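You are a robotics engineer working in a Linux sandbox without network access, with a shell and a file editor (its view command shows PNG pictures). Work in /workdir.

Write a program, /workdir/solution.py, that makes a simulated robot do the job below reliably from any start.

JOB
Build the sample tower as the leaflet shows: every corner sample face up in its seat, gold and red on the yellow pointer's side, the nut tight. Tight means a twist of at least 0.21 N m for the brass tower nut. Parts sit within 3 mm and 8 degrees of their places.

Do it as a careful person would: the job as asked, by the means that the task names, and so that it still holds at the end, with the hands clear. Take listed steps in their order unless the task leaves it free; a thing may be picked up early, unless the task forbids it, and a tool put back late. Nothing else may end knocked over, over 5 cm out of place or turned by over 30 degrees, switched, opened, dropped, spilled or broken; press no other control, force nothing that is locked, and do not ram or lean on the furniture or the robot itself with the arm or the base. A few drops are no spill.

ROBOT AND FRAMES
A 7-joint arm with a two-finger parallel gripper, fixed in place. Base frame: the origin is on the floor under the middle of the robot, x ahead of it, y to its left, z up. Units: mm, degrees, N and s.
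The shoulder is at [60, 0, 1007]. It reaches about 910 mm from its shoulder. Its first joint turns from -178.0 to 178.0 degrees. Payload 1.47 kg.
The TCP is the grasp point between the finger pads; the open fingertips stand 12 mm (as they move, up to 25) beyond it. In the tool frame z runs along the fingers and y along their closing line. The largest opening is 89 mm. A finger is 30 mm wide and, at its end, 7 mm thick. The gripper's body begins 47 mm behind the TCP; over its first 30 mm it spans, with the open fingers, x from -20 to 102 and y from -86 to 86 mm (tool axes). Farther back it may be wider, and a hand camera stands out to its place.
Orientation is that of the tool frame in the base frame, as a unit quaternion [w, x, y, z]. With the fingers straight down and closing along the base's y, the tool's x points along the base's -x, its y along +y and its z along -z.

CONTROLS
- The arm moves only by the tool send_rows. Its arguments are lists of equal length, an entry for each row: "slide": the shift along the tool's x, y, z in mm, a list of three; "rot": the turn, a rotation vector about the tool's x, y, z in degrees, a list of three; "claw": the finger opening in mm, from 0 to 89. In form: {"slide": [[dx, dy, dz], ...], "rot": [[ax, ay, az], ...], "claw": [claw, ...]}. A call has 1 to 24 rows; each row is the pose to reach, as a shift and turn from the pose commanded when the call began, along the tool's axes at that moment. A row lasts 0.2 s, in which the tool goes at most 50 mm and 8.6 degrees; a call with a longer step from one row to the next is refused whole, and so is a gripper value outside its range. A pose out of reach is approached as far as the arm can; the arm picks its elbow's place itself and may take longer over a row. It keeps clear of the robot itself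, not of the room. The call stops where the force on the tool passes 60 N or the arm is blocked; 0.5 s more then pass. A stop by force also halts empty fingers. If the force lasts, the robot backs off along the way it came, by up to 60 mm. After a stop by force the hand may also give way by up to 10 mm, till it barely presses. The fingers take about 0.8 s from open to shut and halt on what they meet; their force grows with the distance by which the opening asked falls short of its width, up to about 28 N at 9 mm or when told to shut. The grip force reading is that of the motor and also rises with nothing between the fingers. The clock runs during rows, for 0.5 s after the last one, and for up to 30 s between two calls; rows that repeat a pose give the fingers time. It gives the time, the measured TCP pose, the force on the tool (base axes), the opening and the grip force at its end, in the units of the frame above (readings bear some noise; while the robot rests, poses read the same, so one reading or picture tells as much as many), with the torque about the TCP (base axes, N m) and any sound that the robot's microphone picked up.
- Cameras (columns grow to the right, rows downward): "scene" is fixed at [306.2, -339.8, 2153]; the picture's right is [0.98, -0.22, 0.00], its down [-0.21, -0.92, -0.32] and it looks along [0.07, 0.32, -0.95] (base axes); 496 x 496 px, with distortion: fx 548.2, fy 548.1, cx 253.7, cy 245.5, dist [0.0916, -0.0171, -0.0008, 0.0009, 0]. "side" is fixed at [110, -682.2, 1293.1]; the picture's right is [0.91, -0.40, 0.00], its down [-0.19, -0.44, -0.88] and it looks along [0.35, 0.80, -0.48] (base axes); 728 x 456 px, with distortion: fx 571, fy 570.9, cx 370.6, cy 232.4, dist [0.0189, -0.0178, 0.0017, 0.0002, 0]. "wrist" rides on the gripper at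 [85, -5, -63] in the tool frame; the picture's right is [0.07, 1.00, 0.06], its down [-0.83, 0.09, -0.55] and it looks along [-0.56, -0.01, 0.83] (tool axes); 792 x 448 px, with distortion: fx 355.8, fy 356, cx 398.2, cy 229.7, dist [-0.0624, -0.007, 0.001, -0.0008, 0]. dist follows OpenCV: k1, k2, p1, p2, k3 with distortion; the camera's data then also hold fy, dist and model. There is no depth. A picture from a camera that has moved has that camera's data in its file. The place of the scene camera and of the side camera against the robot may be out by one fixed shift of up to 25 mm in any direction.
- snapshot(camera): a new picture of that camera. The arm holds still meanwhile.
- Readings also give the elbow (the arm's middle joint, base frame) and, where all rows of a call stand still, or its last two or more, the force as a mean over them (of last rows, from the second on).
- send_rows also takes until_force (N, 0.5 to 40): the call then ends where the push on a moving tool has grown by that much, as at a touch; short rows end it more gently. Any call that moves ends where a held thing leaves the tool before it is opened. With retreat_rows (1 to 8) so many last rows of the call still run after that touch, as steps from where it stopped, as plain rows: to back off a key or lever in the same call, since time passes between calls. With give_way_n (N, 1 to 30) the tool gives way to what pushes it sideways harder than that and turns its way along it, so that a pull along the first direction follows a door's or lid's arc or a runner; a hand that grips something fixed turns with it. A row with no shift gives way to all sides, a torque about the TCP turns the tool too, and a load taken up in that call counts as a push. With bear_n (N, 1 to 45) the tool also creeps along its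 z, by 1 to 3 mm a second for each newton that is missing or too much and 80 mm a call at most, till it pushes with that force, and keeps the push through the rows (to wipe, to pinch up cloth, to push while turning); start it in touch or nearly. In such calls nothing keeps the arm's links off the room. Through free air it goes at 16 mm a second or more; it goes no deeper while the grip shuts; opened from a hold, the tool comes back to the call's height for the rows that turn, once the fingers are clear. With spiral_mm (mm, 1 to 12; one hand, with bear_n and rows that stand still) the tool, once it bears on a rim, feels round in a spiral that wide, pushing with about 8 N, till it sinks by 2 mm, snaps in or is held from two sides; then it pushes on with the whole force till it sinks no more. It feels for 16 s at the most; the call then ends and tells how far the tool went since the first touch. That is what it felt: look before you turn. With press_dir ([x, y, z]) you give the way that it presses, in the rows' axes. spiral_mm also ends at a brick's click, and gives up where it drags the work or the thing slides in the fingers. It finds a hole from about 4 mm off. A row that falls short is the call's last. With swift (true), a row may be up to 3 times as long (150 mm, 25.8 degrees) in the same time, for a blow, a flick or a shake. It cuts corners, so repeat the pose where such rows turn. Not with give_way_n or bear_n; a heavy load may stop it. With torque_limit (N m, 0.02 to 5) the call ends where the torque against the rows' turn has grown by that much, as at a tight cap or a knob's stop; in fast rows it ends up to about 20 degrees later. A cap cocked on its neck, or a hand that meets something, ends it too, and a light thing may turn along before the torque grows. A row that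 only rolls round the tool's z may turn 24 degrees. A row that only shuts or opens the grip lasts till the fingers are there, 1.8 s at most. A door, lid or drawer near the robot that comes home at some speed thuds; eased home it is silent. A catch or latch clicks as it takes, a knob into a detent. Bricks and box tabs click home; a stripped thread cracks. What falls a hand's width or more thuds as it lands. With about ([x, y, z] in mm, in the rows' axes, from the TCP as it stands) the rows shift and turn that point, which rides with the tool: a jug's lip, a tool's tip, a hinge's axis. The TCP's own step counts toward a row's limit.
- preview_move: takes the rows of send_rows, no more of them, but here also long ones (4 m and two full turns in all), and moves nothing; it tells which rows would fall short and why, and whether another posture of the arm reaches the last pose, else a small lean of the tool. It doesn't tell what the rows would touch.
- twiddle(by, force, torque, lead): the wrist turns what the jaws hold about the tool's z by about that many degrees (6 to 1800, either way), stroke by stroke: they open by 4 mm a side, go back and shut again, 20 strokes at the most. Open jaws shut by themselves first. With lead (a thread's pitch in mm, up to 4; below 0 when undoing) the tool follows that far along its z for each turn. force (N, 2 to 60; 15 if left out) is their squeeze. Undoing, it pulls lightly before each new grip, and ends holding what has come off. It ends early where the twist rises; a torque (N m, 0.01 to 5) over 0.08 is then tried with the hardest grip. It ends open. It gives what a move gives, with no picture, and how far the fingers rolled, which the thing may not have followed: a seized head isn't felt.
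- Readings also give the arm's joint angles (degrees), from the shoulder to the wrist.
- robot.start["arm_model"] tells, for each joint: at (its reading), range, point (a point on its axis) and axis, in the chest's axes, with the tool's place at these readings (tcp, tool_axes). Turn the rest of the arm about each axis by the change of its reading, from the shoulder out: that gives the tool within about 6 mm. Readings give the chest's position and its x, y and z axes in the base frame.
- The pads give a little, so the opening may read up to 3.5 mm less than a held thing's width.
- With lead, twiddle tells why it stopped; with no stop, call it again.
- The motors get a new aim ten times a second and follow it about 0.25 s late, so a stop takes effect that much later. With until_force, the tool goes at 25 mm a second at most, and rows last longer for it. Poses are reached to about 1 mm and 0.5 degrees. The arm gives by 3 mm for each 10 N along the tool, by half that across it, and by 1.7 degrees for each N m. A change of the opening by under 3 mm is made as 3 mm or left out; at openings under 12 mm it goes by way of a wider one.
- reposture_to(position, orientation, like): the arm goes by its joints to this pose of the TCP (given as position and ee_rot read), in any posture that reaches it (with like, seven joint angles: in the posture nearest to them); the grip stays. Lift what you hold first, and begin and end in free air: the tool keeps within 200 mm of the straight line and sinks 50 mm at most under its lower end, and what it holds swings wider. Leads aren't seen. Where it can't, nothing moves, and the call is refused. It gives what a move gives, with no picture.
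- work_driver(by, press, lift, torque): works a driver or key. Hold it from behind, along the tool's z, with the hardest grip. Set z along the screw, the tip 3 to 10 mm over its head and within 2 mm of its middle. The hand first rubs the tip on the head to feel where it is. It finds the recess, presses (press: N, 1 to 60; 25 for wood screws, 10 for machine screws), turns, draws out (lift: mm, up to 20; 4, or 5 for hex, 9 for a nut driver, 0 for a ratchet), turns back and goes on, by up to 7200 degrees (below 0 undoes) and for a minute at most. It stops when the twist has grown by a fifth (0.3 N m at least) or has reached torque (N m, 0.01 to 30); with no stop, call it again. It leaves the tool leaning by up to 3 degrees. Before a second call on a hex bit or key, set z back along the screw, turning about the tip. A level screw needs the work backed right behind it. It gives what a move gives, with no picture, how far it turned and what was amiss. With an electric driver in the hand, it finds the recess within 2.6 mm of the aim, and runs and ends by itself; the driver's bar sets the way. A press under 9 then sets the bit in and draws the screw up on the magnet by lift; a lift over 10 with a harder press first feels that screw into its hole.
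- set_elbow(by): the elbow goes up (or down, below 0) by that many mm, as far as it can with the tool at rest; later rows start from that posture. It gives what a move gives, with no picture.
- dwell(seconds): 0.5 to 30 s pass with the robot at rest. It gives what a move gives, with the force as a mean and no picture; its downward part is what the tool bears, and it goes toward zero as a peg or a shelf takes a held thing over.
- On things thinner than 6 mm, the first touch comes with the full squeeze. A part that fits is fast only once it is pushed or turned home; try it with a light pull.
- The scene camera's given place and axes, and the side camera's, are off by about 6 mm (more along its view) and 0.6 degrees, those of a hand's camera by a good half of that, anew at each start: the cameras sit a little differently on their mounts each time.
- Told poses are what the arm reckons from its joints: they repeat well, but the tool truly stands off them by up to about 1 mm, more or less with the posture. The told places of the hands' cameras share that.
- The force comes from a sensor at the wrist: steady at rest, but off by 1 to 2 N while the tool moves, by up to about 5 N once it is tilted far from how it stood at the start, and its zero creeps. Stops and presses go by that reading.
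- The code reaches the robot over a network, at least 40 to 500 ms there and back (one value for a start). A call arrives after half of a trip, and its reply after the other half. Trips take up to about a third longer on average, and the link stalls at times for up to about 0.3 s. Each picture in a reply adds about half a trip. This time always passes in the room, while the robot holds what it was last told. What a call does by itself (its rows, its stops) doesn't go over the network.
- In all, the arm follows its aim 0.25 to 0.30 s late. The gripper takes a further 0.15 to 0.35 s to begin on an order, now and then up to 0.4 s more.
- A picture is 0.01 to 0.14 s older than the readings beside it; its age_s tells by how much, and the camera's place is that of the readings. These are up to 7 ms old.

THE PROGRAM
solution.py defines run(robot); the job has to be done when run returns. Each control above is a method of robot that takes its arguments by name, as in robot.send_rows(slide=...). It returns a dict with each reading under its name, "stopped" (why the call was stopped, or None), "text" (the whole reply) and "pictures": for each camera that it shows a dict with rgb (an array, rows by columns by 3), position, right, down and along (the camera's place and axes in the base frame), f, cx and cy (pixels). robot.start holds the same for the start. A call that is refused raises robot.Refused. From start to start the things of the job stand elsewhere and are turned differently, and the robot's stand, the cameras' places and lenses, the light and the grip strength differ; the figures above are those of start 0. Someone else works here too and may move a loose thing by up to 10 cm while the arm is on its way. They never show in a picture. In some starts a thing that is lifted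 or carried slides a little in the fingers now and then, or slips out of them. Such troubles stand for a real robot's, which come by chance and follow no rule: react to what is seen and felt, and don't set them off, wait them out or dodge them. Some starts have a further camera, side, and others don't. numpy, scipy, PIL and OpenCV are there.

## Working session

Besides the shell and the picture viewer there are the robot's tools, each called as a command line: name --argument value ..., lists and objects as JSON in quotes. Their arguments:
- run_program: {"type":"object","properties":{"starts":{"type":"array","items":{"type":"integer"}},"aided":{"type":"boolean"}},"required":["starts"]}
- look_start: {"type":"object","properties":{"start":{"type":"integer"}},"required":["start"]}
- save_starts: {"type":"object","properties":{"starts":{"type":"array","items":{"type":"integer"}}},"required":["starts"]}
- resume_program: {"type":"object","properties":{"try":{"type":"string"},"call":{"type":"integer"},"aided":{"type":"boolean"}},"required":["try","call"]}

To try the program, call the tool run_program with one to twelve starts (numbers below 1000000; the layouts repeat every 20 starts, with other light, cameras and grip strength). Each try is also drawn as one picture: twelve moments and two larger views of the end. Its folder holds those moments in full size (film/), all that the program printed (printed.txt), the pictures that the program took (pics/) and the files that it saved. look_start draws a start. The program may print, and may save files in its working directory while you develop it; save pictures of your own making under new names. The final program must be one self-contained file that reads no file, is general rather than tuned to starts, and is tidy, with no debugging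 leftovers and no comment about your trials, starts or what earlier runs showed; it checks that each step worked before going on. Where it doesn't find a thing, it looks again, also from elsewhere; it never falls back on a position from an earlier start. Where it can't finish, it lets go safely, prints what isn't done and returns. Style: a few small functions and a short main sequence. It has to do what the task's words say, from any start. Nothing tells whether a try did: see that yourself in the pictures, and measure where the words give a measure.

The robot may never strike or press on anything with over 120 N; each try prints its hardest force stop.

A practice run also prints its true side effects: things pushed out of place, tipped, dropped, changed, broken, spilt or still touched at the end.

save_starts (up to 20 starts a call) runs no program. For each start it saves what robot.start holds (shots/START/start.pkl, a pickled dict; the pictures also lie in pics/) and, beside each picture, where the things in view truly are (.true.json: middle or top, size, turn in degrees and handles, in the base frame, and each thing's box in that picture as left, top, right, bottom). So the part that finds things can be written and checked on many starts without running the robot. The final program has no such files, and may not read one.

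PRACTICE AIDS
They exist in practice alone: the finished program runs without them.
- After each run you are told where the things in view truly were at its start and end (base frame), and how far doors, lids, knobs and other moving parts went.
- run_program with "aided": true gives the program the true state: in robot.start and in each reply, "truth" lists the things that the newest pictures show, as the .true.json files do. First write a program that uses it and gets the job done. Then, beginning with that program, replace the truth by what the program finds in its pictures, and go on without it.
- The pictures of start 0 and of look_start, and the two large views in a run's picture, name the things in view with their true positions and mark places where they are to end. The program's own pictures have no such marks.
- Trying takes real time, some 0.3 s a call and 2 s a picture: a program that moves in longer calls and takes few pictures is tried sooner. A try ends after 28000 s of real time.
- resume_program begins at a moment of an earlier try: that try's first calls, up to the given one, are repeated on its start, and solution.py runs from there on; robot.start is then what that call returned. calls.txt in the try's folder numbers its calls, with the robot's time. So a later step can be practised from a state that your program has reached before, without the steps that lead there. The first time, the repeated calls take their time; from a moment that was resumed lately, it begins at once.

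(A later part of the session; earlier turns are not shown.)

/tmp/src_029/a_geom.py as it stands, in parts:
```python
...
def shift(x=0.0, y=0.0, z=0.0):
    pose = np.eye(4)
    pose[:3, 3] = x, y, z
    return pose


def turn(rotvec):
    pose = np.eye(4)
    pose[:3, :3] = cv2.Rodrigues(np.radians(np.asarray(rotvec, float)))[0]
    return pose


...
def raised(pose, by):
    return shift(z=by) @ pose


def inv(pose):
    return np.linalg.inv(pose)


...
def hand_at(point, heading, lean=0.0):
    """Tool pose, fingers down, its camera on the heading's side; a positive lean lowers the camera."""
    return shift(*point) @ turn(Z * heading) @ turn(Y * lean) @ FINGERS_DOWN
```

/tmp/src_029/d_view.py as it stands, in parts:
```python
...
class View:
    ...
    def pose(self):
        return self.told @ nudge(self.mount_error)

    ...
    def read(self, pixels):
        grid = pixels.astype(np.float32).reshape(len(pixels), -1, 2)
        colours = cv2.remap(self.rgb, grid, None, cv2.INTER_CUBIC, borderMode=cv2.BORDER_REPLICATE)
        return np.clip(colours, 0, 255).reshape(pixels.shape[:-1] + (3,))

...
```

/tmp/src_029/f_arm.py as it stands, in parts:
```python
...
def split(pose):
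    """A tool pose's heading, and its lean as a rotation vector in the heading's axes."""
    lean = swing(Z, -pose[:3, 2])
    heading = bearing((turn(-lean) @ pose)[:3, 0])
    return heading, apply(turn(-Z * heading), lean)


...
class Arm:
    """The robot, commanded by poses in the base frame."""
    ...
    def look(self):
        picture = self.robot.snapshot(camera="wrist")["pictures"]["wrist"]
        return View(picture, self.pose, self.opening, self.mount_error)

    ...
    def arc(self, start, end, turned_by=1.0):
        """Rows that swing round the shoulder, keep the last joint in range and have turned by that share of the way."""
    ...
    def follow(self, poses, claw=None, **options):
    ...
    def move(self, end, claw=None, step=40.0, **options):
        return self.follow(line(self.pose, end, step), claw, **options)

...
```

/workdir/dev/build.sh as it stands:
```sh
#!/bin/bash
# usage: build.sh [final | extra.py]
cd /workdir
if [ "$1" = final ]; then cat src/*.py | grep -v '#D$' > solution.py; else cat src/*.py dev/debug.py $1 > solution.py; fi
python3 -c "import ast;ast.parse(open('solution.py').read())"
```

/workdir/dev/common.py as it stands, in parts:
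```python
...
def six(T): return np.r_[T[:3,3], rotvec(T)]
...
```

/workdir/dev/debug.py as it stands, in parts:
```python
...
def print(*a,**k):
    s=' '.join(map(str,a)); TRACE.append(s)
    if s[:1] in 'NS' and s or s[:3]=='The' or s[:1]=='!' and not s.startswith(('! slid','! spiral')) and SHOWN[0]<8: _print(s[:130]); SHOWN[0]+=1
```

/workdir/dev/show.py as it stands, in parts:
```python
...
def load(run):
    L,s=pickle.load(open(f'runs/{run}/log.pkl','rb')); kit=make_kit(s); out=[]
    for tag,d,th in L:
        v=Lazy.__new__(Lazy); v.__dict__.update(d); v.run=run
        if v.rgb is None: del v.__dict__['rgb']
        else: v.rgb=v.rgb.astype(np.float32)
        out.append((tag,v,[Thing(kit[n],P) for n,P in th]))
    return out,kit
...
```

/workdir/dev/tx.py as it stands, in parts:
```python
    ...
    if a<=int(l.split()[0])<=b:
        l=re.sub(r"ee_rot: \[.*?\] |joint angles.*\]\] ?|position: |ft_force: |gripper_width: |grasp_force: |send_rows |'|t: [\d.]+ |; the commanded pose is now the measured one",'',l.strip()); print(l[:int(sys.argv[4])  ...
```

View /workdir/v/a.png

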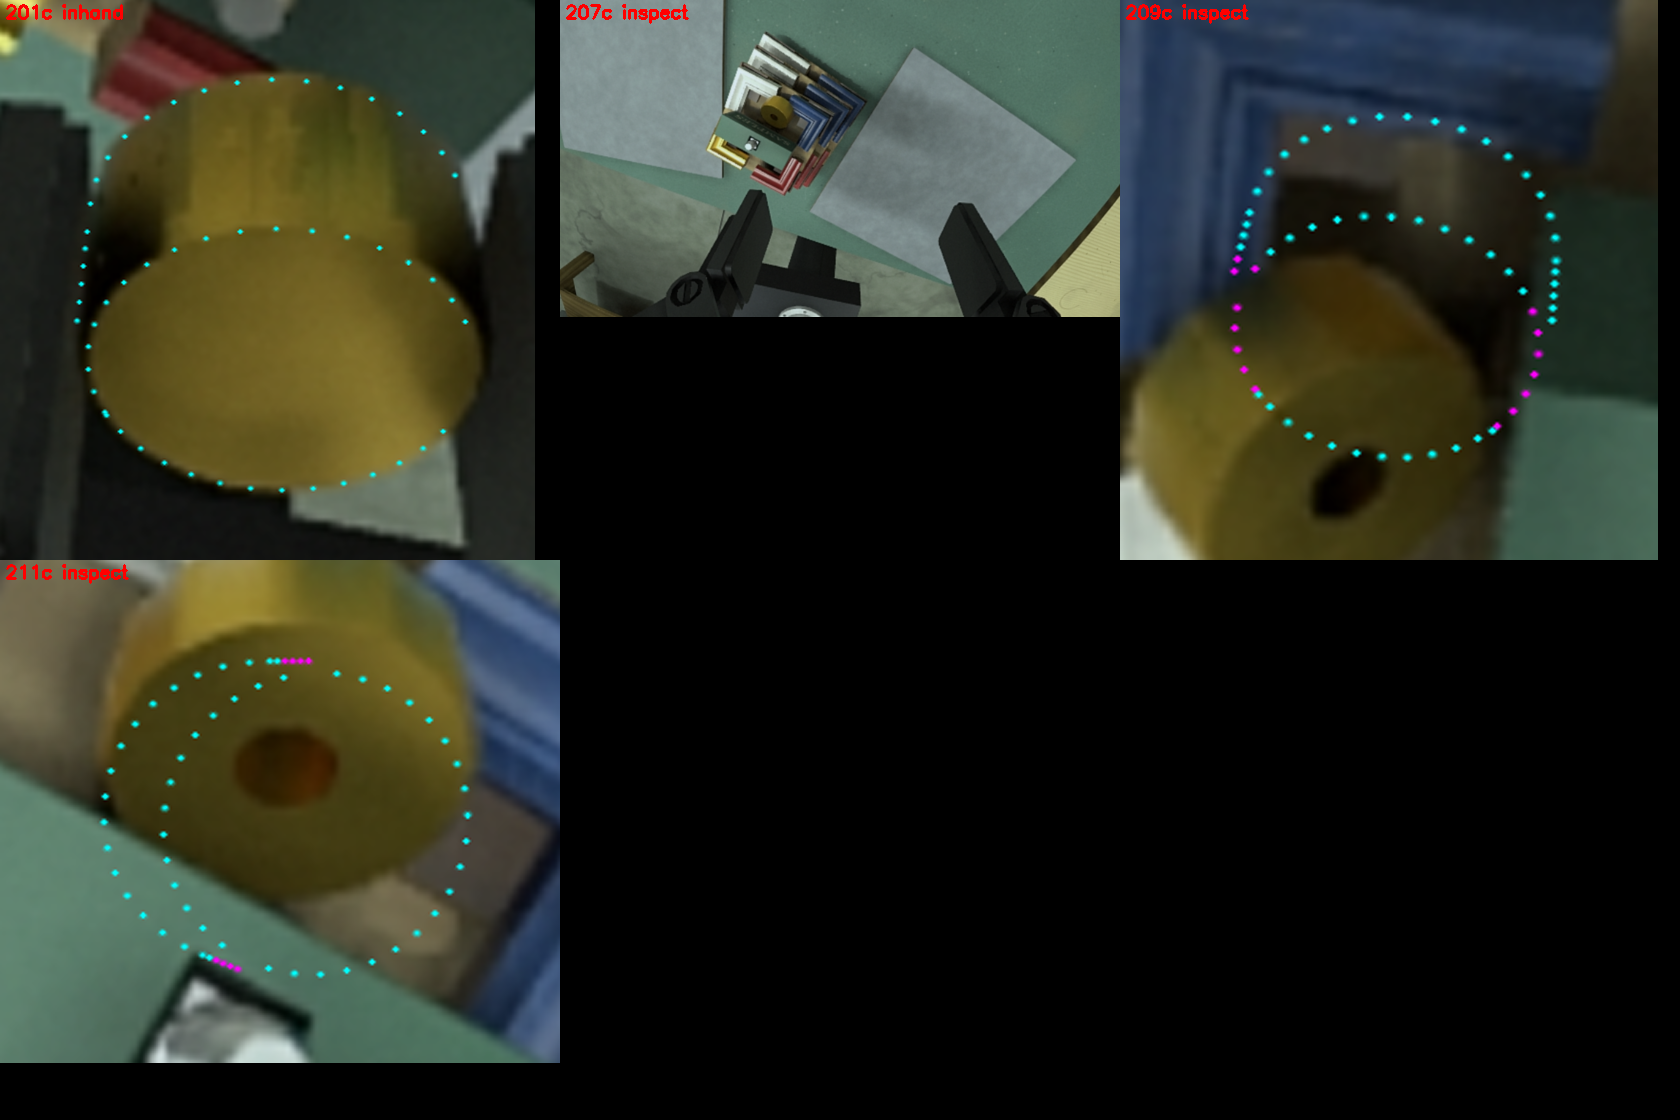

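```bash
cd /workdir && sed -n 1,36p runs/029_start217/trace.txt | grep -v route | cut -c1-150; grep "inhand" runs/029_start217/trace.txt | cut -c1-60 | tail -12; for r in runs/029_start*; do echo $r $(head -1 $r/trace.txt | cut -c1-70); sed -n '/^nut at/,$p' $r/trace.txt | grep -m6 "inhand\|slid\| rod\|lower True\|twiddle" | cut -c1-100 | grep -v "^  rod" | head -4; done
```

```text
cal 8 [-3.4  0.3 -0.7 -0.1 -0.1 -0.9] 1.037 0.88 f 312.90 [ 89.1  -4.7 -62.2] #7 @39
found 20 [] #15 @39
  tower [ 0.2 -0.2  0.4  0.   0.   0. ] 0.81 0.84 0.84 #18 @45
 inspect [473.4 394.9 765. ] 20 / 20 #20 @50
sleeve at [473.6 395.3 753.6] tilt 0.00 0.84 @50
  plan 0.31 25.50 inf @50
  pre [ 0.4  0.6  0.2 -0.   0.  -0. ] 0.97 room 11.18 #21 @52
  down None [ 1.  -0.4  0.4  0.1  0.   0. ] [-10.  40.  49. 125.  11.  10. 107.] @53
  inhand [-0.   0.1  0.1  0.  -0.1 -0. ] 0.88 25.50 #22 @58
  rod [0.1 0.3 0. ] 0.80 #23 @58
  lower False [-0.3  0.1 -0.4 -0.  -0.1 -0. ] [ 0.9 -0.5 -0.4] @59
  lower True [-0.3 -1.1  1.  -0.  -0.1 -0. ] [ 0.4 -0.7  0.5] @60
  tower [ 0.1 -0.4  0.1  0.   0.   0.1] 0.83 0.75 #25 @67
  CHECK [ 1.5 -0.3  0.6  0.  -0.4  0. ] 0.81 0.50 #26 @67
 inspect [688.5 465.9 764.3] 19 / 19 #28 @74
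large tier at [688.7 466.4 753. ] tilt 0.00 0.93 @74
  plan 0.45 25.50 inf @74
  pre [-0.3  0.7  0.2  0.   0.   0.1] 0.91 room 30.00 #29 @77
  down None [-0.6 -0.  -0.1  0.1 -0.1  0. ] [27. 69.  5. 47. 34. 52. 99.] @78
  inhand [ 0.1  0.3 -0.  -0.  -0.2  0.2] 0.84 25.50 #30 @83
  lower False [-0.5 -0.   0.3  0.1  0.4 -0.3] [ 0.7 -0.7 -1.5] @84
  lower False [ 0.4  0.3  0.6 -0.1  0.1 -0. ] [-1.7 -0.4  3.2] @85
  inhand [ 0.1 -0.2 -0.   0.1  0.1  0. ] 0.83 25.50 #31 @86
  on rod 0.83 #32 @86
  tower [-0.2  0.4  0.2  0.   0.  -1.5] 0.80 0.82 #34 @94
  CHECK [ 0.1 -0.   0.  -0.1  0.  -0. ] 0.85 0.50 #35 @94
 inspect [597.6 -97.8 762.4] 18 / 18 #37 @99
large white sample at [597.8 -97.8 754. ] tilt 0.00 0.88 @99
  plan 1.42 23.43 inf @99
  pre [ 0.1 -0.5 -0.5  0.   0.   0.2] 0.89 room 17.96 #38 @102
  down None [ 0.5 -0.   0.3  0.  -0.1  0.1] [ -4.  28.  -4. 112.   3.  40. -36.] @103
  inhand [ 0.9  0.2 -0.5  0.6 -0.1 -0.2] 0.94 23.70 #39 @109
  tier [ 0.   0.5  0.2 -0.1  0.   0. ] 0.92 #40 @109
  inhand [-0.1  0.1  0.1  0.   0.1 -0. ] 0.88 25.50 #144 @38
  inhand [-0.3 -0.2  0.  -0.1 -0.1  0. ] 0.86 25.50 #145 @38
  inhand [ 0.7  0.1  0.7 -0.  -0.7 -0.1] 0.86 43.70 #153 @41
  inhand [ 0.4  0.1  0.3 -0.1 -0.7 -0.1] 0.86 43.70 #155 @41
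  inhand [ 0.2  0.2  0.9  0.1 -1.3 -0. ] 0.96 43.70 #163 @43
  inhand [ 0.5 -0.1  0.5 -0.2 -0.3  0.3] 0.95 43.70 #165 @43
  inhand [ 0.1  0.2 -0.1 -0.3  1.  -0.1] 0.88 43.70 #173 @45
  inhand [ 0.5 -0.1 -0.3  0.  -0.6 -0.1] 0.92 43.70 #175 @46
  inhand [-0.5 -0.7 -0.1  0.1  0.8 -0.1] 0.82 43.70 #183 @48
  inhand [ 1.5 -0.1  1.  -0.4  0.3 -0.5] 0.86 43.70 #185 @48
  inhand [ 0.2  0.3 -0.5 -0.2  0.2 -0.1] 0.91 21.50 #193 @50
  inhand [ 0.1 -1.8 -1.1  0.   0.3 -0. ] 0.66 31.10 #201 @52
runs/029_start200 cal 7 [ 1.7 3.8 3.6 0.1 -0.1 -0.4] 1.002 0.84 f 227.00 [ 96. -5.8
  inhand [ 0.1  0.5  0.   0.   0.1 -0. ] 0.83 30.00 #218 @583
  lower True [-0.5  0.2  9.3 -0.   0.2  0.1] [-1.  -0.3 -1.3] @585
  twiddle 1090.00 None [452.5 202.  957.6] [-0.3  0.6  0.1] @586
  twiddle 900.00 None [452.6 201.9 955.3] [-0.5  0.5 -0.2] @587
runs/029_start201 cal 8 [-2.2 -0.6 4. -0.3 0.2 -0.1] 1.042 0.86 f 218.00 [ 97. 0.8
  inhand [ 0.  -0.7 -0.4 -0.   0.   0. ] 0.96 31.20 #207 @556
  lower True [-0.4  0.   8.4  0.2  0.3  0.2] [ 0.3 -0.1 -0.6] @558
  twiddle 950.00 None [430.6 164.4 959.7] [-0.5 -0.2 -0.6] @559
  twiddle 910.00 None [431.1 164.6 956.5] [-0.4 -0.4 -0.4] @560
runs/029_start203 cal 8 [-0.9 3.6 -0.4 -0.1 0.1 -0.2] 0.986 0.88 f 227.20 [ 86. 3.1
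  inhand [0.1 0.3 0.3 0.  0.1 0. ] 0.93 29.60 #209 @542
  lower True [ 0.5 -0.2  9.6 -0.   0.2 -0.2] [ 0.1 -0.9  0.8] @544
  twiddle 1140.00 None [509.6  72.3 955.5] [ 0.4 -0.8  0.1] @545
  twiddle 900.00 None [509.5  72.  953. ] [ 0.5 -0.9 -0.3] @546
runs/029_start204 cal 6 [ 3.5 0.2 -3. 0.2 0.3 0.1] 0.970 0.83 f 196.70 [ 95.4 5.8
  inhand [-0.  -1.4  0.7  0.   0.1  0. ] 0.81 29.20 #301 @1003
  lower True [ 1.  -0.1  8.8  0.1 -0.2 -0.2] [ 0.4 -0.6  0.6] @1005
  twiddle 1070.00 None [576.6 201.9 957.2] [ 0.4 -0.1  0. ] @1006
  twiddle 900.00 None [576.6 201.4 956. ] [ 0.5 -0.3  0.2] @1007
runs/029_start205 cal 8 [-1.7 0.8 -6.4 -0.3 -0.4 0.2] 0.992 0.90 f 209.90 [ 87.9 -0.3
  inhand [ 0.1 -0.2 -0.1 -0.   0.1  0. ] 0.93 30.00 #237 @662
  lower True [ 0.2  0.8 10.5  0.   0.1  0.1] [-0.6  0.5  0.5] @664
  twiddle 1110.00 None [593.8 295.6 956.9] [-0.2  0.5  0.3] @665
  twiddle 880.00 None [593.9 295.3 955.3] [-0.3  0.8  0.2] @666
runs/029_start208 cal 8 [ -3.5 1.8 -11.7 -0. 0.4 0.7] 1.036 0.86 f 239.50 [ 90.6
  inhand [ 0.  -0.4  1.5  0.   0.  -0. ] 0.96 31.30 #217 @598
  lower True [ 0.   0.  10.  -0.  -0.  -0.2] [-0.3 -0.1  0.8] @600
  twiddle 1160.00 None [600.7 158.  952.6] [-0.2  0.2  0.4] @601
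  twiddle 900.00 None [600.6 157.9 949.6] [-0.3  0.2  0.4] @602
runs/029_start212 cal 7 [-1.9 -1. 0.9 0.2 0. -0.3] 1.044 0.86 f 183.50 [ 91.1 1.
  inhand [ 0.  -0.1 -0.4  0.   0.  -0. ] 0.88 31.20 #200 @551
  lower True [ 0.2 -0.4  9.6 -0.2 -0.1 -0.2] [0.4 0.3 0.3] @553
  twiddle 1120.00 None [543.8  22.4 963.2] [-0.3  0.6  0.4] @554
  twiddle 910.00 None [544.4  23.1 959.5] [0.  0.7 0.1] @555
runs/029_start214 cal 8 [ 2.4 1.1 -0.2 -0.2 0.4 0.1] 1.001 0.86 f 222.20 [ 95.6 0.6
  inhand [ 0.1 -1.4  0.2  0.1  0.2  0. ] 0.89 30.40 #209 @573
  lower True [ 0.3  0.2  9.8  0.2  0.1 -0.2] [-1.9 -1.  -0.7] @575
  twiddle 1080.00 None [496.2  41.1 945.8] [-0.6 -0.2  0.5] @576
  twiddle 880.00 None [496.5  40.9 942.6] [-0.9 -0.8 -0.1] @577
runs/029_start215 cal 8 [2.7 0.3 1.3 0. 0.5 0.2] 1.005 0.85 f 354.30 [ 92.2 -4.5 -65.
  inhand [-0.1  0.1  0.9  0.  -0.3 -0. ] 0.89 30.90 #266 @808
  lower True [-0.8  0.6  8.6 -0.  -0.1  0.1] [ 0.  -0.1  0.3] @810
  twiddle 1140.00 None [592.  266.5 958.6] [-0.1 -0.2  0.2] @811
  twiddle 618.00 the twist at the wrist rose to the torque asked for [591.7 266.8 956.7] [ 0.1 -0.4 
runs/029_start216 cal 8 [ 1.8 1.1 5.4 -0. 0. 0.2] 0.982 0.85 f 219.40 [ 92.2 -1.
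  inhand [-0.   0.6  0.6 -0.  -0.  -0. ] 0.98 29.60 #210 @569
  lower True [ 0.2 -0.1  9.1  0.1 -0.1  0.2] [-0.6 -0.4  0.2] @571
  twiddle 499.00 None [467.1 346.1 948.8] [-0.5  0.   0.1] @572
  twiddle 880.00 None [466.1 345.5 946.2] [-0.3  0.1  0. ] @573
runs/029_start217 cal 8 [-3.4 0.3 -0.7 -0.1 -0.1 -0.9] 1.037 0.88 f 312.90 [ 89.1 -4.7
  inhand [ 0.1 -1.8 -1.1  0.   0.3 -0. ] 0.66 31.10 #201 @529
  lower True [-0.2 -1.1  9.9 -0.3  0.4 -0.3] [-2.3 -0.5 -1.3] @531
  twiddle 150.00 the grip shut on nothing [595.   91.  967.8] [0.  0.1 0. ] @532
  twiddle 0.00 the jaws are shut, and hold nothing [595.   91.  967.8] [-0.1  0.4 -0.2] @533
runs/029_start218 cal 8 [ 0.2 2.4 -2.5 -0.1 0. -0.2] 1.005 0.87 f 178.70 [ 89. 0.6
  inhand [ 0.  -0.6 -0.   0.   0.  -0. ] 0.98 30.00 #221 @581
  lower True [ 0.3  0.1  8.6  0.1 -0.1 -0.1] [-0.2  0.3  0.7] @583
  twiddle 936.00 None [433.9 166.9 955.8] [-0.2  0.2  0.2] @584
  twiddle 910.00 None [434.6 167.4 953.8] [0.1 0.6 0. ] @585
```

```bash
cd /workdir && grep -E "^(526|530|531|532|533) " runs/029_start217/texts.txt | sed 's/chest position.*axes: \[\[[^a-z]*//' | cut -c1-900; echo; grep -E "^(585|586) " runs/029_start200/texts.txt | sed 's/chest position.*axes: \[\[[^a-z]*//' | cut -c1-900; echo;  grep -E "^(571|572) " runs/029_start216/texts.txt | sed 's/chest position.*axes: \[\[[^a-z]*//' | cut -c1-900; grep -n "stops so far" runs/029_start217/texts.txt | head -1 | sed 's/chest position.*axes: \[\[[^a-z]*//' | cut -c1-900
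```

```text
526 send_rows {'claw': 3} | t: 1076.9 position: [617.0, 336.6, 782.0] ee_rot: [0.003, 0.964, 0.265, 0.0] ft_force: [0.0, 0.6, 0.0] mean force: [-0.17, 0.42, 0.2] torque: [-0.06, 0.0, 0.01] gripper_width: 31.1 grasp_force: 27.7 joint angles: [3.8, 56.4, 41.9, 76.0, -39.3, 62.3, 20.4] elbow: [323.2, 53.0, 1136.8] joints allow a turn about the tool's z of: [190.0, -200.0] stops so far: 1, the hardest at 60 N
530 send_rows {'claw': 1, 'until_force': 5} | t: 1083.8 position: [592.9, 94.8, 974.0] ee_rot: [0.003, 0.995, 0.095, 0.0] ft_force: [0.1, 0.4, -0.9] torque: [-0.05, 0.01, -0.01] gripper_width: 31.1 grasp_force: 27.9 joint angles: [-34.4, 20.1, 52.0, 98.5, -17.1, 69.6, 11.0] elbow: [192.0, -39.9, 1271.0] joints allow a turn about the tool's z of: [170.0, -210.0] stops so far: 1, the hardest at 60 N
531 send_rows {'claw': 1, 'until_force': 5} | t: 1085.1 position: [592.1, 94.3, 970.4] ee_rot: [0.004, 0.996, 0.091, -0.002] ft_force: [-2.3, -0.5, -1.3] torque: [-0.08, 0.06, 0.0] gripper_width: 31.1 grasp_force: 28.1 joint angles: [-34.2, 20.3, 51.6, 98.9, -17.2, 69.3, 11.5] elbow: [192.0, -39.9, 1271.0] joints allow a turn about the tool's z of: [170.0, -210.0] stops so far: 1, the hardest at 60 N stopped in row 1: the force on the tool changed by as much as was asked; the commanded pose now lies on the row's line, as far along as the tool got
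532 twiddle {'by': 1800, 'force': 8, 'torque': 0.07, 'lead': 1.5} | t: 1106.0 position: [595.0, 91.0, 967.8] ee_rot: [0.001, 0.939, 0.345, 0.003] ft_force: [0.0, 0.1, 0.0] mean force: [0.02, 0.23, -0.11] torque: [-0.02, 0.0, 0.0] gripper_width: 0.0 grasp_force: 20.7 joint angles: [-27.8, 17.8, 42.9, 99.5, -13.1, 67.4, -21.6] elbow: [187.8, -27.0, 1273.9] stops so far: 1, the hardest at 60 N fingers rolled: 150.0 strokes: 2 stopped: the grip shut on nothing
533 twiddle {'by': 1800, 'force': 8, 'torque': 0.07, 'lead': 1.5} | t: 1108.2 position: [595.0, 91.0, 967.8] ee_rot: [0.001, 0.939, 0.345, 0.003] ft_force: [-0.1, 0.4, -0.2] mean force: [0.04, 0.25, -0.13] torque: [-0.07, -0.02, -0.01] gripper_width: 0.0 grasp_force: 19.8 joint angles: [-27.8, 17.8, 42.9, 99.5, -13.1, 67.4, -21.6] elbow: [187.8, -27.0, 1273.9] stops so far: 1, the hardest at 60 N fingers rolled: 0.0 strokes: 0 stopped: the jaws are shut, and hold nothing

585 send_rows {'claw': 1, 'until_force': 5} | t: 1190.7 position: [453.0, 202.8, 960.4] ee_rot: [0.0, 0.829, 0.56, -0.001] ft_force: [-1.0, -0.3, -1.3] torque: [-0.03, -0.07, 0.0] gripper_width: 30.0 grasp_force: 27.8 joint angles: [32.7, -4.6, -5.2, 123.2, -0.6, 61.4, -40.4] elbow: [86.0, 11.0, 1303.0] joints allow a turn about the tool's z of: [210.0, -130.0] stopped in row 1: the force on the tool changed by as much as was asked; the commanded pose now lies on the row's line, as far along as the tool got
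586 twiddle {'by': 1800, 'force': 8, 'torque': 0.07, 'lead': 1.5} | t: 1260.4 position: [452.5, 202.0, 957.6] ee_rot: [-0.001, -0.48, 0.878, 0.0] ft_force: [-0.3, 0.6, 0.1] mean force: [-0.25, 0.5, 0.03] torque: [-0.07, -0.05, -0.01] gripper_width: 44.9 grasp_force: 0.0 joint angles: [11.9, -4.8, 15.0, 123.7, 1.3, 61.0, 148.9] elbow: [82.9, 19.0, 1303.1] fingers rolled: 1090.0 strokes: 7

571 send_rows {'claw': 1, 'until_force': 5} | t: 1106.9 position: [467.3, 345.8, 951.9] ee_rot: [0.001, 0.873, -0.488, -0.003] ft_force: [-0.6, -0.4, 0.2] torque: [-0.04, -0.06, -0.01] gripper_width: 29.6 grasp_force: 28.1 joint angles: [72.1, 15.8, -35.6, 102.9, 10.5, 64.8, 91.5] elbow: [126.1, 105.1, 1277.2] joints allow a turn about the tool's z of: [110.0, -270.0] stopped in row 1: the force on the tool changed by as much as was asked; the commanded pose now lies on the row's line, as far along as the tool got
572 twiddle {'by': 1800, 'force': 8, 'torque': 0.07, 'lead': 1.5} | t: 1167.8 position: [467.1, 346.1, 948.8] ee_rot: [-0.003, -0.072, 0.997, -0.001] ft_force: [-0.5, 0.0, 0.1] mean force: [-0.22, -0.19, -0.53] torque: [-0.06, -0.08, 0.0] gripper_width: 44.0 grasp_force: 0.3 joint angles: [101.9, 66.6, -99.5, 98.0, 65.3, 95.8, 172.5] elbow: [56.1, 270.0, 1131.0] fingers rolled: 499.0 strokes: 9
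56:87 send_rows {'claw': 3} | t: 200.3 position: [589.3, 86.5, 823.3] ee_rot: [0.242, -0.562, 0.771, 0.179] ft_force: [-0.3, -0.9, -0.9] mean force: [-0.34, -0.92, 1.62] torque: [0.12, 0.11, 0.13] gripper_width: 26.6 grasp_force: 0.6 joint angles: [2.1, 21.1, -2.6, 119.8, 55.9, 42.7, 63.9] elbow: [213.9, 3.1, 1261.9] joints allow a turn about the tool's z of: [110.0, -320.0] stops so far: 1, the hardest at 60 N stopped in row 3: the force on the tool passed its limit at 60 N (the readings are from after the stop); the commanded pose is now the measured one
```

```bash
cd /workdir && cat > /tmp/q.py <<'E'
exec(open('dev/show.py').read().split("if __name__")[0])
import os
for r in sorted(glob.glob('runs/029_*'))+sorted(glob.glob('runs/022_*')):
    L,kit=load(r[5:])
    for k,(tag,v,th) in enumerate(L):
        if tag=='inhand' and th[0].kind.form=='nut':
            rod=L[k+1][2][0]
            print(r[5:],six(inv(v.hand)@th[0].pose@turn(X*180))[:3],'rod',rod.pose[:2,3], 'head', split(v.hand)[0].round())
E
python3 /tmp/q.py; grep -E "^(84|85|87|88|89) " runs/029_start217/texts.txt | sed 's/chest position.*axes: \[\[[^a-z]*//; s/joint angles.*//' | cut -c1-300; grep -l "stops so far" runs/0[12]*/texts.txt; cat dev/resume.py
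```

```text
029_start200 [ 0.2  -0.29 27.18] rod [453.09 202.39] head 68.0
029_start201 [ 0.03  0.5  27.76] rod [430.66 164.49] head -77.0
029_start203 [-0.25  0.33 27.68] rod [508.98  71.9 ] head 95.0
029_start204 [ 0.25  1.47 26.58] rod [575.95 201.13] head 34.0
029_start205 [-0.3  0.1 28. ] rod [594.36 295.08] head 58.0
029_start208 [ 0.32 -0.17 25.9 ] rod [600.37 158.05] head 123.0
029_start212 [-0.47 -0.13 28.15] rod [543.71  22.53] head 79.0
029_start214 [ 0.07  0.62 27.74] rod [496.34  40.79] head -8.0
029_start215 [ 0.07  0.16 26.28] rod [591.78 266.52] head 104.0
029_start216 [-0.55  0.07 27.15] rod [466.77 346.37] head -58.0
029_start217 [-0.61  1.23 28.72] rod [591.99  93.72] head 11.0
029_start218 [ 0.41  0.06 27.23] rod [433.98 167.74] head 87.0
022_start10 [ 0.09  0.   27.14] rod [530.69  67.17] head -38.0
022_start11 [-0.51  0.55 28.07] rod [610.28 198.01] head 2.0
022_start12 [-0.15 -0.16 27.57] rod [543.64  22.79] head 96.0
022_start13 [-0.44  0.16 27.12] rod [478.67 250.22] head 76.0
022_start19 [ 0.65 -0.06 28.62] rod [561.5  236.61] head 36.0
022_start2 [ 0.29 -0.26 26.25] rod [544.78 235.43] head -61.0
022_start3 [-0.34 -0.11 27.13] rod [509.18  73.14] head 50.0
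022_start6 [ 0.25  0.02 27.3 ] rod [614.92  30.86] head 1.0
022_start7 [ 0.3  -0.38 27.81] rod [398.77 192.17] head 14.0
022_start9 [-0.41 -0.13 26.9 ] rod [484.98 242.02] head -7.0
84 send_rows {'claw': 1, 'until_force': 5} | t: 190.4 position: [589.0, 86.5, 983.0] ee_rot: [0.244, -0.559, 0.771, 0.18] ft_force: [0.7, -0.7, -1.5] torque: [0.08, 0.1, 0.11] gripper_width: 25.5 grasp_force: 27.8 
85 send_rows {'claw': 5, 'until_force': 6} | t: 197.5 position: [589.8, 86.7, 823.5] ee_rot: [0.244, -0.562, 0.77, 0.178] ft_force: [-1.7, -0.4, 3.2] torque: [0.06, 0.15, 0.11] gripper_width: 25.5 grasp_force: 28.0 
87 send_rows {'claw': 3} | t: 200.3 position: [589.3, 86.5, 823.3] ee_rot: [0.242, -0.562, 0.771, 0.179] ft_force: [-0.3, -0.9, -0.9] mean force: [-0.34, -0.92, 1.62] torque: [0.12, 0.11, 0.13] gripper_width: 26.6 grasp_force: 0.6 
88 send_rows {'claw': 4} | t: 201.9 position: [589.7, 86.9, 824.0] ee_rot: [0.247, -0.562, 0.77, 0.176] ft_force: [1.0, -0.5, -0.3] mean force: [0.92, -0.56, -0.33] torque: [0.08, 0.12, 0.12] gripper_width: 35.5 grasp_force: 0.1 
89 send_rows {'claw': 4} | t: 203.4 position: [585.0, 73.1, 858.7] ee_rot: [0.247, -0.562, 0.77, 0.176] ft_force: [0.8, -0.5, -0.3] torque: [0.09, 0.1, 0.1] gripper_width: 35.5 grasp_force: 0.1 
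runs/022_start2/texts.txt
runs/029_start204/texts.txt
runs/029_start217/texts.txt
# usage: resume.py RUN view_idx n_parts [lostx losty] -> dev/extra.py (bench state before logged view idx)
exec(open('/workdir/dev/t14.py').read().split("\nif __name__")[0])
import base64,zlib
run,k,n=sys.argv[1],int(sys.argv[2]),int(sys.argv[3]); L,kit=load(run)
ki=max(i for i in range(k+1) if L[i][0]=='inspect'); b=bench_at(run,(ki,),0); b.tower=[[th for g,v,th in L[:k] if g=='tower'][-1][0]]; tower_at(b,run,k)
sv=[(v,th) for g,v,th in L if g=='survey']; tops=b.tops([v for v,_ in sv]); foot=max((t.foot_guess(kit['foot']) for t in tops),key=lambda g:g.score)
clutter=b.table.clutter(tops,sv[0][1]+[foot]); m=b.table.mats; b.table.learn_mats([sv[0][1]],foot); b.table.mats=m
need=[k.name for k in b.needed]; loose=[t for t in b.loose if t.kind.name in need and not(len(sys.argv)>4 and t.kind.name==need[0])]
S=dict(table=b.table.__dict__,err=sv[0][0].mount_error,scale=kit['foot'].scale,clutter=clutter,tower=[(t.kind.name,t.pose) for t in b.tower],loose=[(t.kind.name,t.pose) for t in loose],
       lost=[np.array([*map(float,sys.argv[4:6]),b.table.level])] if len(sys.argv)>4 else [])
print(len(b.tower),need[:2],len(loose))
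open('dev/extra.py','w').write(f'''
import base64,zlib
def _run(robot):
    S=pickle.loads(zlib.decompress(base64.b64decode({base64.b64encode(zlib.compress(pickle.dumps(S)))!r})))
    b=STATE['bench']=Bench(robot); b.table=Table.__new__(Table); b.table.__dict__.update(S['table']); b.arm.mount_error[:]=S['err']; b.scale=S['scale']; b.kit=make_kit(b.scale)
    b.clutter=S['clutter']; b.tower=[Thing(b.kit[n],P) for n,P in S['tower']]; b.loose=[Thing(b.kit[n],P,.8) for n,P in S['loose']]; b.lost_at=S['lost']
    b.stand_back(); b.measure_tower()
    try:
        for _ in range({n}): add(b,b.needed[0])
    except Trouble as t: print('Stopped',t)
    b.stand_back(); print('The end',len(b.tower),b.tight)
''')
```

```bash
cd /workdir && cat > dev/e7.py <<'E'
def _run(robot):
    arm=Arm(robot); arm.claw=0; base=hand_at((592.3,94.6,969.9),120)
    arm.follow(arm.arc(arm.pose,raised(base,25)))
    def st(tag,r): _print(' ',tag,(r['stopped'] or '')[:40],(arm.pose-base)[:3,3],arm.force,'%.2f'%arm.torque[2],arm.opening)
    def roll(by,**k): return arm.follow([arm.pose@turn(Z*a) for a in np.linspace(0,by,int(abs(by)/15)+1)],**k)
    for off,push in (((0,0),0),((0,0),5),((0,-1.5),0),((0,-1.5),5),((2.5,0),0),((2.5,0),5),((0,4),5)):
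        _print(off,push)
        p=shift(*off)@base
        arm.move(raised(p,12)); arm.move(raised(p,4)); r=arm.move(raised(p,-5),until_force=5); st('touch',r)
        if off==(0,0) and not push: arm.look()
        r=roll(150,**({'bear_n':push} if push else {})); st('roll',r)
        r=arm.move(raised(arm.pose,7),until_force=4+push); st('pull',r)
        if r['stopped']:
            r=roll(-190); st('back',r)
            r=arm.move(raised(arm.pose,7),until_force=6); st('pull',r)
            if r['stopped']: break
E
dev/build.sh dev/e7.py; grep -n "stops so far" runs/029_start204/texts.txt | head -1 | sed 's/chest position.*axes: \[\[[^a-z]*//; s/joint angles.*stops so/stops so/' | cut -c1-600
```

```text
636:937 reposture_to {} | t: 2195.6 position: [400.7, 212.0, 1082.5] ee_rot: [-0.064, 0.926, 0.282, 0.242] ft_force: [0.6, -0.2, 0.4] torque: [0.02, 0.11, 0.02] gripper_width: 88.8 grasp_force: 0.0 stops so far: 1 stopped: the arm was blocked (arm near the robot's body); the commanded pose is now the measured one
```

resume_program --try "029_start217" --call 529

```text
start 217: the program ran to its end; ended at 1147 s after 36 calls; force stops 1, the hardest at 60 N; side effects: tower knob is still touched; picture: runs/030_start217/film.png
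truly, at the start (base frame, mm): tower foot middle [578.0, 98.0, 844.0], turned -108.0 degrees; black sleeve middle [481.0, 572.0, 757.0], turned 63.0 degrees; large tier middle [689.0, 466.0, 766.0], turned 1.0 degrees; large gold corner sample middle [517.0, -87.0, 763.0], turned -59.0 degrees; large red corner sample middle [638.0, -111.0, 763.0], turned 119.0 degrees; large blue corner sample middle [432.0, -39.0, 763.0], turned 63.0 degrees; large white corner sample middle [598.0, -97.0, 763.0], turned -63.0 degrees; black sleeve middle [493.0, 464.0, 766.0], turned 35.0 degrees; medium tier middle [509.0, 295.0, 766.0], turned 83.0 degrees; medium gold corner sample middle [481.0, -222.0, 762.0], turned -61.0 degrees; medium red corner sample middle [633.0, -245.0, 762.0], turned -136.0 degrees; medium blue corner sample middle [554.0, -216.0, 762.0], turned -108.0 degrees; medium white corner sample middle [402.0, -178.0, 762.0], turned -35.0 degrees; black sleeve middle [474.0, 396.0, 766.0], turned -132.0 degrees; small tier middle [733.0, 248.0, 766.0], turned -63.0 degrees; small gold corner sample middle [606.0, -322.0, 762.0], turned 122.0 degrees
truly, at the end (base frame, mm): tower foot middle [586.0, 84.0, 844.0], turned -47.0 degrees; black sleeve middle [597.0, 94.0, 822.0], turned 89.0 degrees; large tier middle [596.0, 94.0, 799.0], turned 40.0 degrees; large gold corner sample middle [532.0, 101.0, 801.0], turned -50.0 degrees; large red corner sample middle [590.0, 30.0, 801.0], turned 40.0 degrees; large blue corner sample middle [660.0, 88.0, 801.0], turned 130.0 degrees; large white corner sample middle [603.0, 158.0, 801.0], turned -140.0 degrees; black sleeve middle [597.0, 94.0, 870.0], turned 60.0 degrees; medium tier middle [596.0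, 94.0, 846.0], turned 130.0 degrees; medium gold corner sample middle [545.0, 99.0, 848.0], turned -50.0 degrees; medium red corner sample middle [592.0, 42.0, 848.0], turned 41.0 degrees; medium blue corner sample middle [648.0, 90.0, 848.0], turned 130.0 degrees; medium white corner sample middle [601.0, 145.0, 848.0], turned -139.0 degrees; black sleeve middle [596.0, 95.0, 775.0], turned -88.0 degrees; small tier middle [597.0, 94.0, 893.0], turned -49.0 degrees; small gold corner sample middle [556.0, 96.0, 895.0], turned -48.0 degrees
(0, 0) 0
  touch stopped in row 1: the force on the tool  [-0.2 -0.8 -1.4] [ 0.  -0.3  0.4] -0.01 31.1
  roll  [-0.5 -0.5 -1.9] [-3.3 -1.1 -1.4] 0.02 31.1
  pull stopped in row 1: the force on the tool  [-0.5 -0.5 -1.9] [-2.2 -0.6 -2.9] 0.03 31.1
  back  [ 0.3 -0.3 -1.3] [-0.5  0.3 -1.1] -0.01 31.1
  pull  [-0.1 -0.1  5. ] [ 0.1  0.2 -1.1] 0.00 31.1
(0, 0) 5
  touch stopped in row 1: the force on the tool  [-0.3 -0.8 -1.4] [-0.4  0.2  0.4] 0.02 31.1
  roll  [-0.5 -0.4 -1.9] [-4.1 -1.2  3.5] 0.02 31.1
  pull stopped in row 1: the force on the tool  [-0.5 -0.4 -1.9] [-1.8 -0.6 -2.6] 0.01 31.1
  back  [ 0.2 -0.5 -1.3] [ 0.   0.3 -0.8] 0.00 31.1
  pull  [ 0.5 -0.7  5.6] [ 0.1  0.2 -1. ] 0.00 31.1
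(0, -1.5) 0
  touch stopped in row 1: the force on the tool  [-0.3 -0.7 -1.6] [-1.9  2.1  0.3] 0.01 31.1
  roll  [-0.6 -0.4 -2.1] [-1.4  4.  -1.8] 0.01 31.1
  pull stopped in row 1: the force on the tool  [-0.6 -0.4 -2.1] [-1.6  3.2 -0.7] 0.00 31.1
  back  [ 0.  -1.1 -1.5] [-1.2  2.7 -0.4] 0.01 31.1
  pull  [ 0.1 -1.9  5.4] [-0.1  0.3 -1. ] -0.01 31.1
(0, -1.5) 5
  touch stopped in row 1: the force on the tool  [-0.3 -0.8 -1.5] [0.3 0.4 0.1] 0.02 31.1
  roll  [-0.4 -0.4 -2.1] [-1.9  1.8  3.4] 0.02 31.1
  pull  [-0.4 -0.5 -2.1] [ 2.5  3.  -6.3] 0.02 31.1
(2.5, 0) 0
  touch  [ 2.3 -0.1 -1.5] [ -2.6  -0.3 -15.3] 0.00 31.1
  roll  [ 3.9 -1.4 -1.7] [  0.6  -2.4 -15. ] 0.03 31.1
  pull stopped in row 1: the force on the tool  [ 3.7 -0.2 -2.1] [-2.2 -1.  -8.1] 0.01 31.1
  back  [ 3.9 -0.5 -1.4] [ 0.6 -2.  -1.5] -0.01 31.1
  pull stopped in row 1: the force on the tool  [ 3.9 -0.5 -1.4] [ 0.6 -1.3 -1.1] 0.03 31.1
wall 168 cpu 0
```

```bash
cd /workdir; t(){ awk -v a=$2 -v b=$3 '{n=$NF; sub("@","",n); if (n+0>=a && n+0<=b) print}' runs/029_start$1/trace.txt | grep -v "route" | cut -c1-140; }; echo 200; t 200 266 290; echo 218; t 218 445 468; echo 216; t 216 116 128; echo 208; t 208 104 140
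```

```text
200
  pre [0.2 0.3 0.3 0.  0.  0.1] 0.91 room 11.66 #100 @268
  down None [ 0.5  1.3  0.  -0.2  0.1 -0.1] [ 53.  26. -65. 138.  39.  38.  75.] @269
  inhand [-0.4  0.3 -0.9  0.   0.1 -0.1] 0.68 55.10 #101 @275
  tier [-0.1  0.3 -0.1  0.  -0.1  0. ] 0.89 #102 @275
  lower False [ 0.1 -0.4  9.5 -0.   0.  -0.1] [ 0.1  0.9 -0.4] @276
  inhand [-0.8 -0.1 -1.6 -0.4  0.6  0. ] 0.74 55.10 #103 @277
  tier [-0.4 -0.  -0.1  0.1 -0.1  0. ] 0.92 #104 @277
  lower False [-0.2  0.6 -0.3 -0.2  0.1  0.5] [0.5 1.  0.9] @278
  tower [ 0.5  0.5 -0.2  0.   0.  -0.2] 0.70 0.79 #106 @286
  tier on foot [ 0.   0.1 85.3 -0.2  0.  90.2] colour 0.69 0.67 @286
  CHECK [ 0.4  1.8  2.6  3.8  0.1 -0. ] 0.80 0.50 #107 @286
! not in place @286
218
 inspect [ 484.5 -233.3  756.8] 5 / 5 #169 @446
small blue sample at [ 484.5 -234.5  746.6] tilt 0.00 0.77 @446
  plan 0.07 42.09 inf @446
  pre [-1.  -0.7 -0.3  0.   0.  -0.1] 0.85 room 30.00 #170 @449
  down None [-0.5 -1.1  0.6 -0.2 -0.3  0.2] [ -4.  24. -24. 123.  15.  36. -62.] @450
  inhand [ 0.2  0.4  1.4  0.1  0.6 -0.1] 0.92 42.00 #171 @455
  tier [-0.   0.1  0.1 -0.1  0.1 -0. ] 0.88 #172 @455
  lower False [-0.7 -0.3  9.2 -0.5  0.  -0.5] [0.1 0.6 0.3] @456
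  inhand [ 0.1 -0.1 -0.9  0.2  0.6  0.3] 0.89 42.00 #173 @457
  tier [-0.2 -0.4  0.3  0.   0.1 -0. ] 0.95 #174 @457
  lower False [ 0.4 -0.4 -0.1  0.1  0.2  0.3] [0.  0.7 2. ] @458
  tower [-0.1 -0.4  0.3  0.   0.  -0.1] 0.85 0.85 #176 @465
  tier on foot [ -0.1   0.  131.6  -0.3   0.   89.9] colour 0.66 0.62 @465
  CHECK [ 2.  -0.7  2.2 -0.6 -1.5 -0.3] 0.84 0.50 #177 @465
! not in place @465
216
 inspect [447.5 137.4 757. ] 18 / 18 #40 @121
large white sample at [447.9 137.4 748.3] tilt 0.00 0.79 @121
  plan 1.30 67.35 inf @121
  pre [-0.7 -1.8 -0.   0.   0.  -2.1] 0.49 room 7.13 #41 @124
  down None [-0.7 -0.2  0.3  0.1 -0.1 -0.2] [ 36.  14. -15. 137.   8.  30. -26.] @125
! 296.00 large white sample : the fingers did not close on the large white sample [464. 153. 773.] 22.40 @126
208
  pre [ 0.5  0.1  0.3  0.   0.  -0.2] 0.97 room 11.16 #38 @106
  down None [-0.2 -0.6  1.  -0.1 -0.1  0.1] [ 21.  22. -27. 129.  19.  33. 107.] @107
! 256.60 large white sample : the arm did not get where it should (stopped in row 1: the held thing  [523. -51. 807.] 58.00 @110
  tower [ 0.2 -0.6  0.3  0.   0.   0.1] 0.68 0.88 #40 @120
  tier on foot [ 0.   0.  41.3  0.2 -0.1 90. ] colour 0.05 0.03 @120
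  CHECK [ 1.1  0.  -5.7 -0.8  0.   0.1] 0.57 0.68 #41 @120
 @120
 inspect [537.8 -32.  743.2] 18 / 18 #43 @126
 inspect [537.  -36.2 753.7] 18 / 18 #45 @131
large white sample at [537.  -36.3 744.7] tilt 0.00 0.86 @131
  plan 0.51 71.07 inf @131
  pre [ 0.4  0.3  0.5  0.   0.  -0.3] 0.95 room 6.03 #46 @134
  down None [ 0.5 -0.5 -0.  -0.1 -0.2  0.2] [-12.  20.   4. 129.  -2.  32. 113.] @135
! 306.60 large white sample : the large white sample was not lifted [525. -57. 806.] 6.90 @137
```

```bash
cd /workdir && python3 dev/show.py 029_start200 101c 103c 107c 029_start218 171c 173c 177c 029_start216 39 40 41
```

```text
(no output)
```

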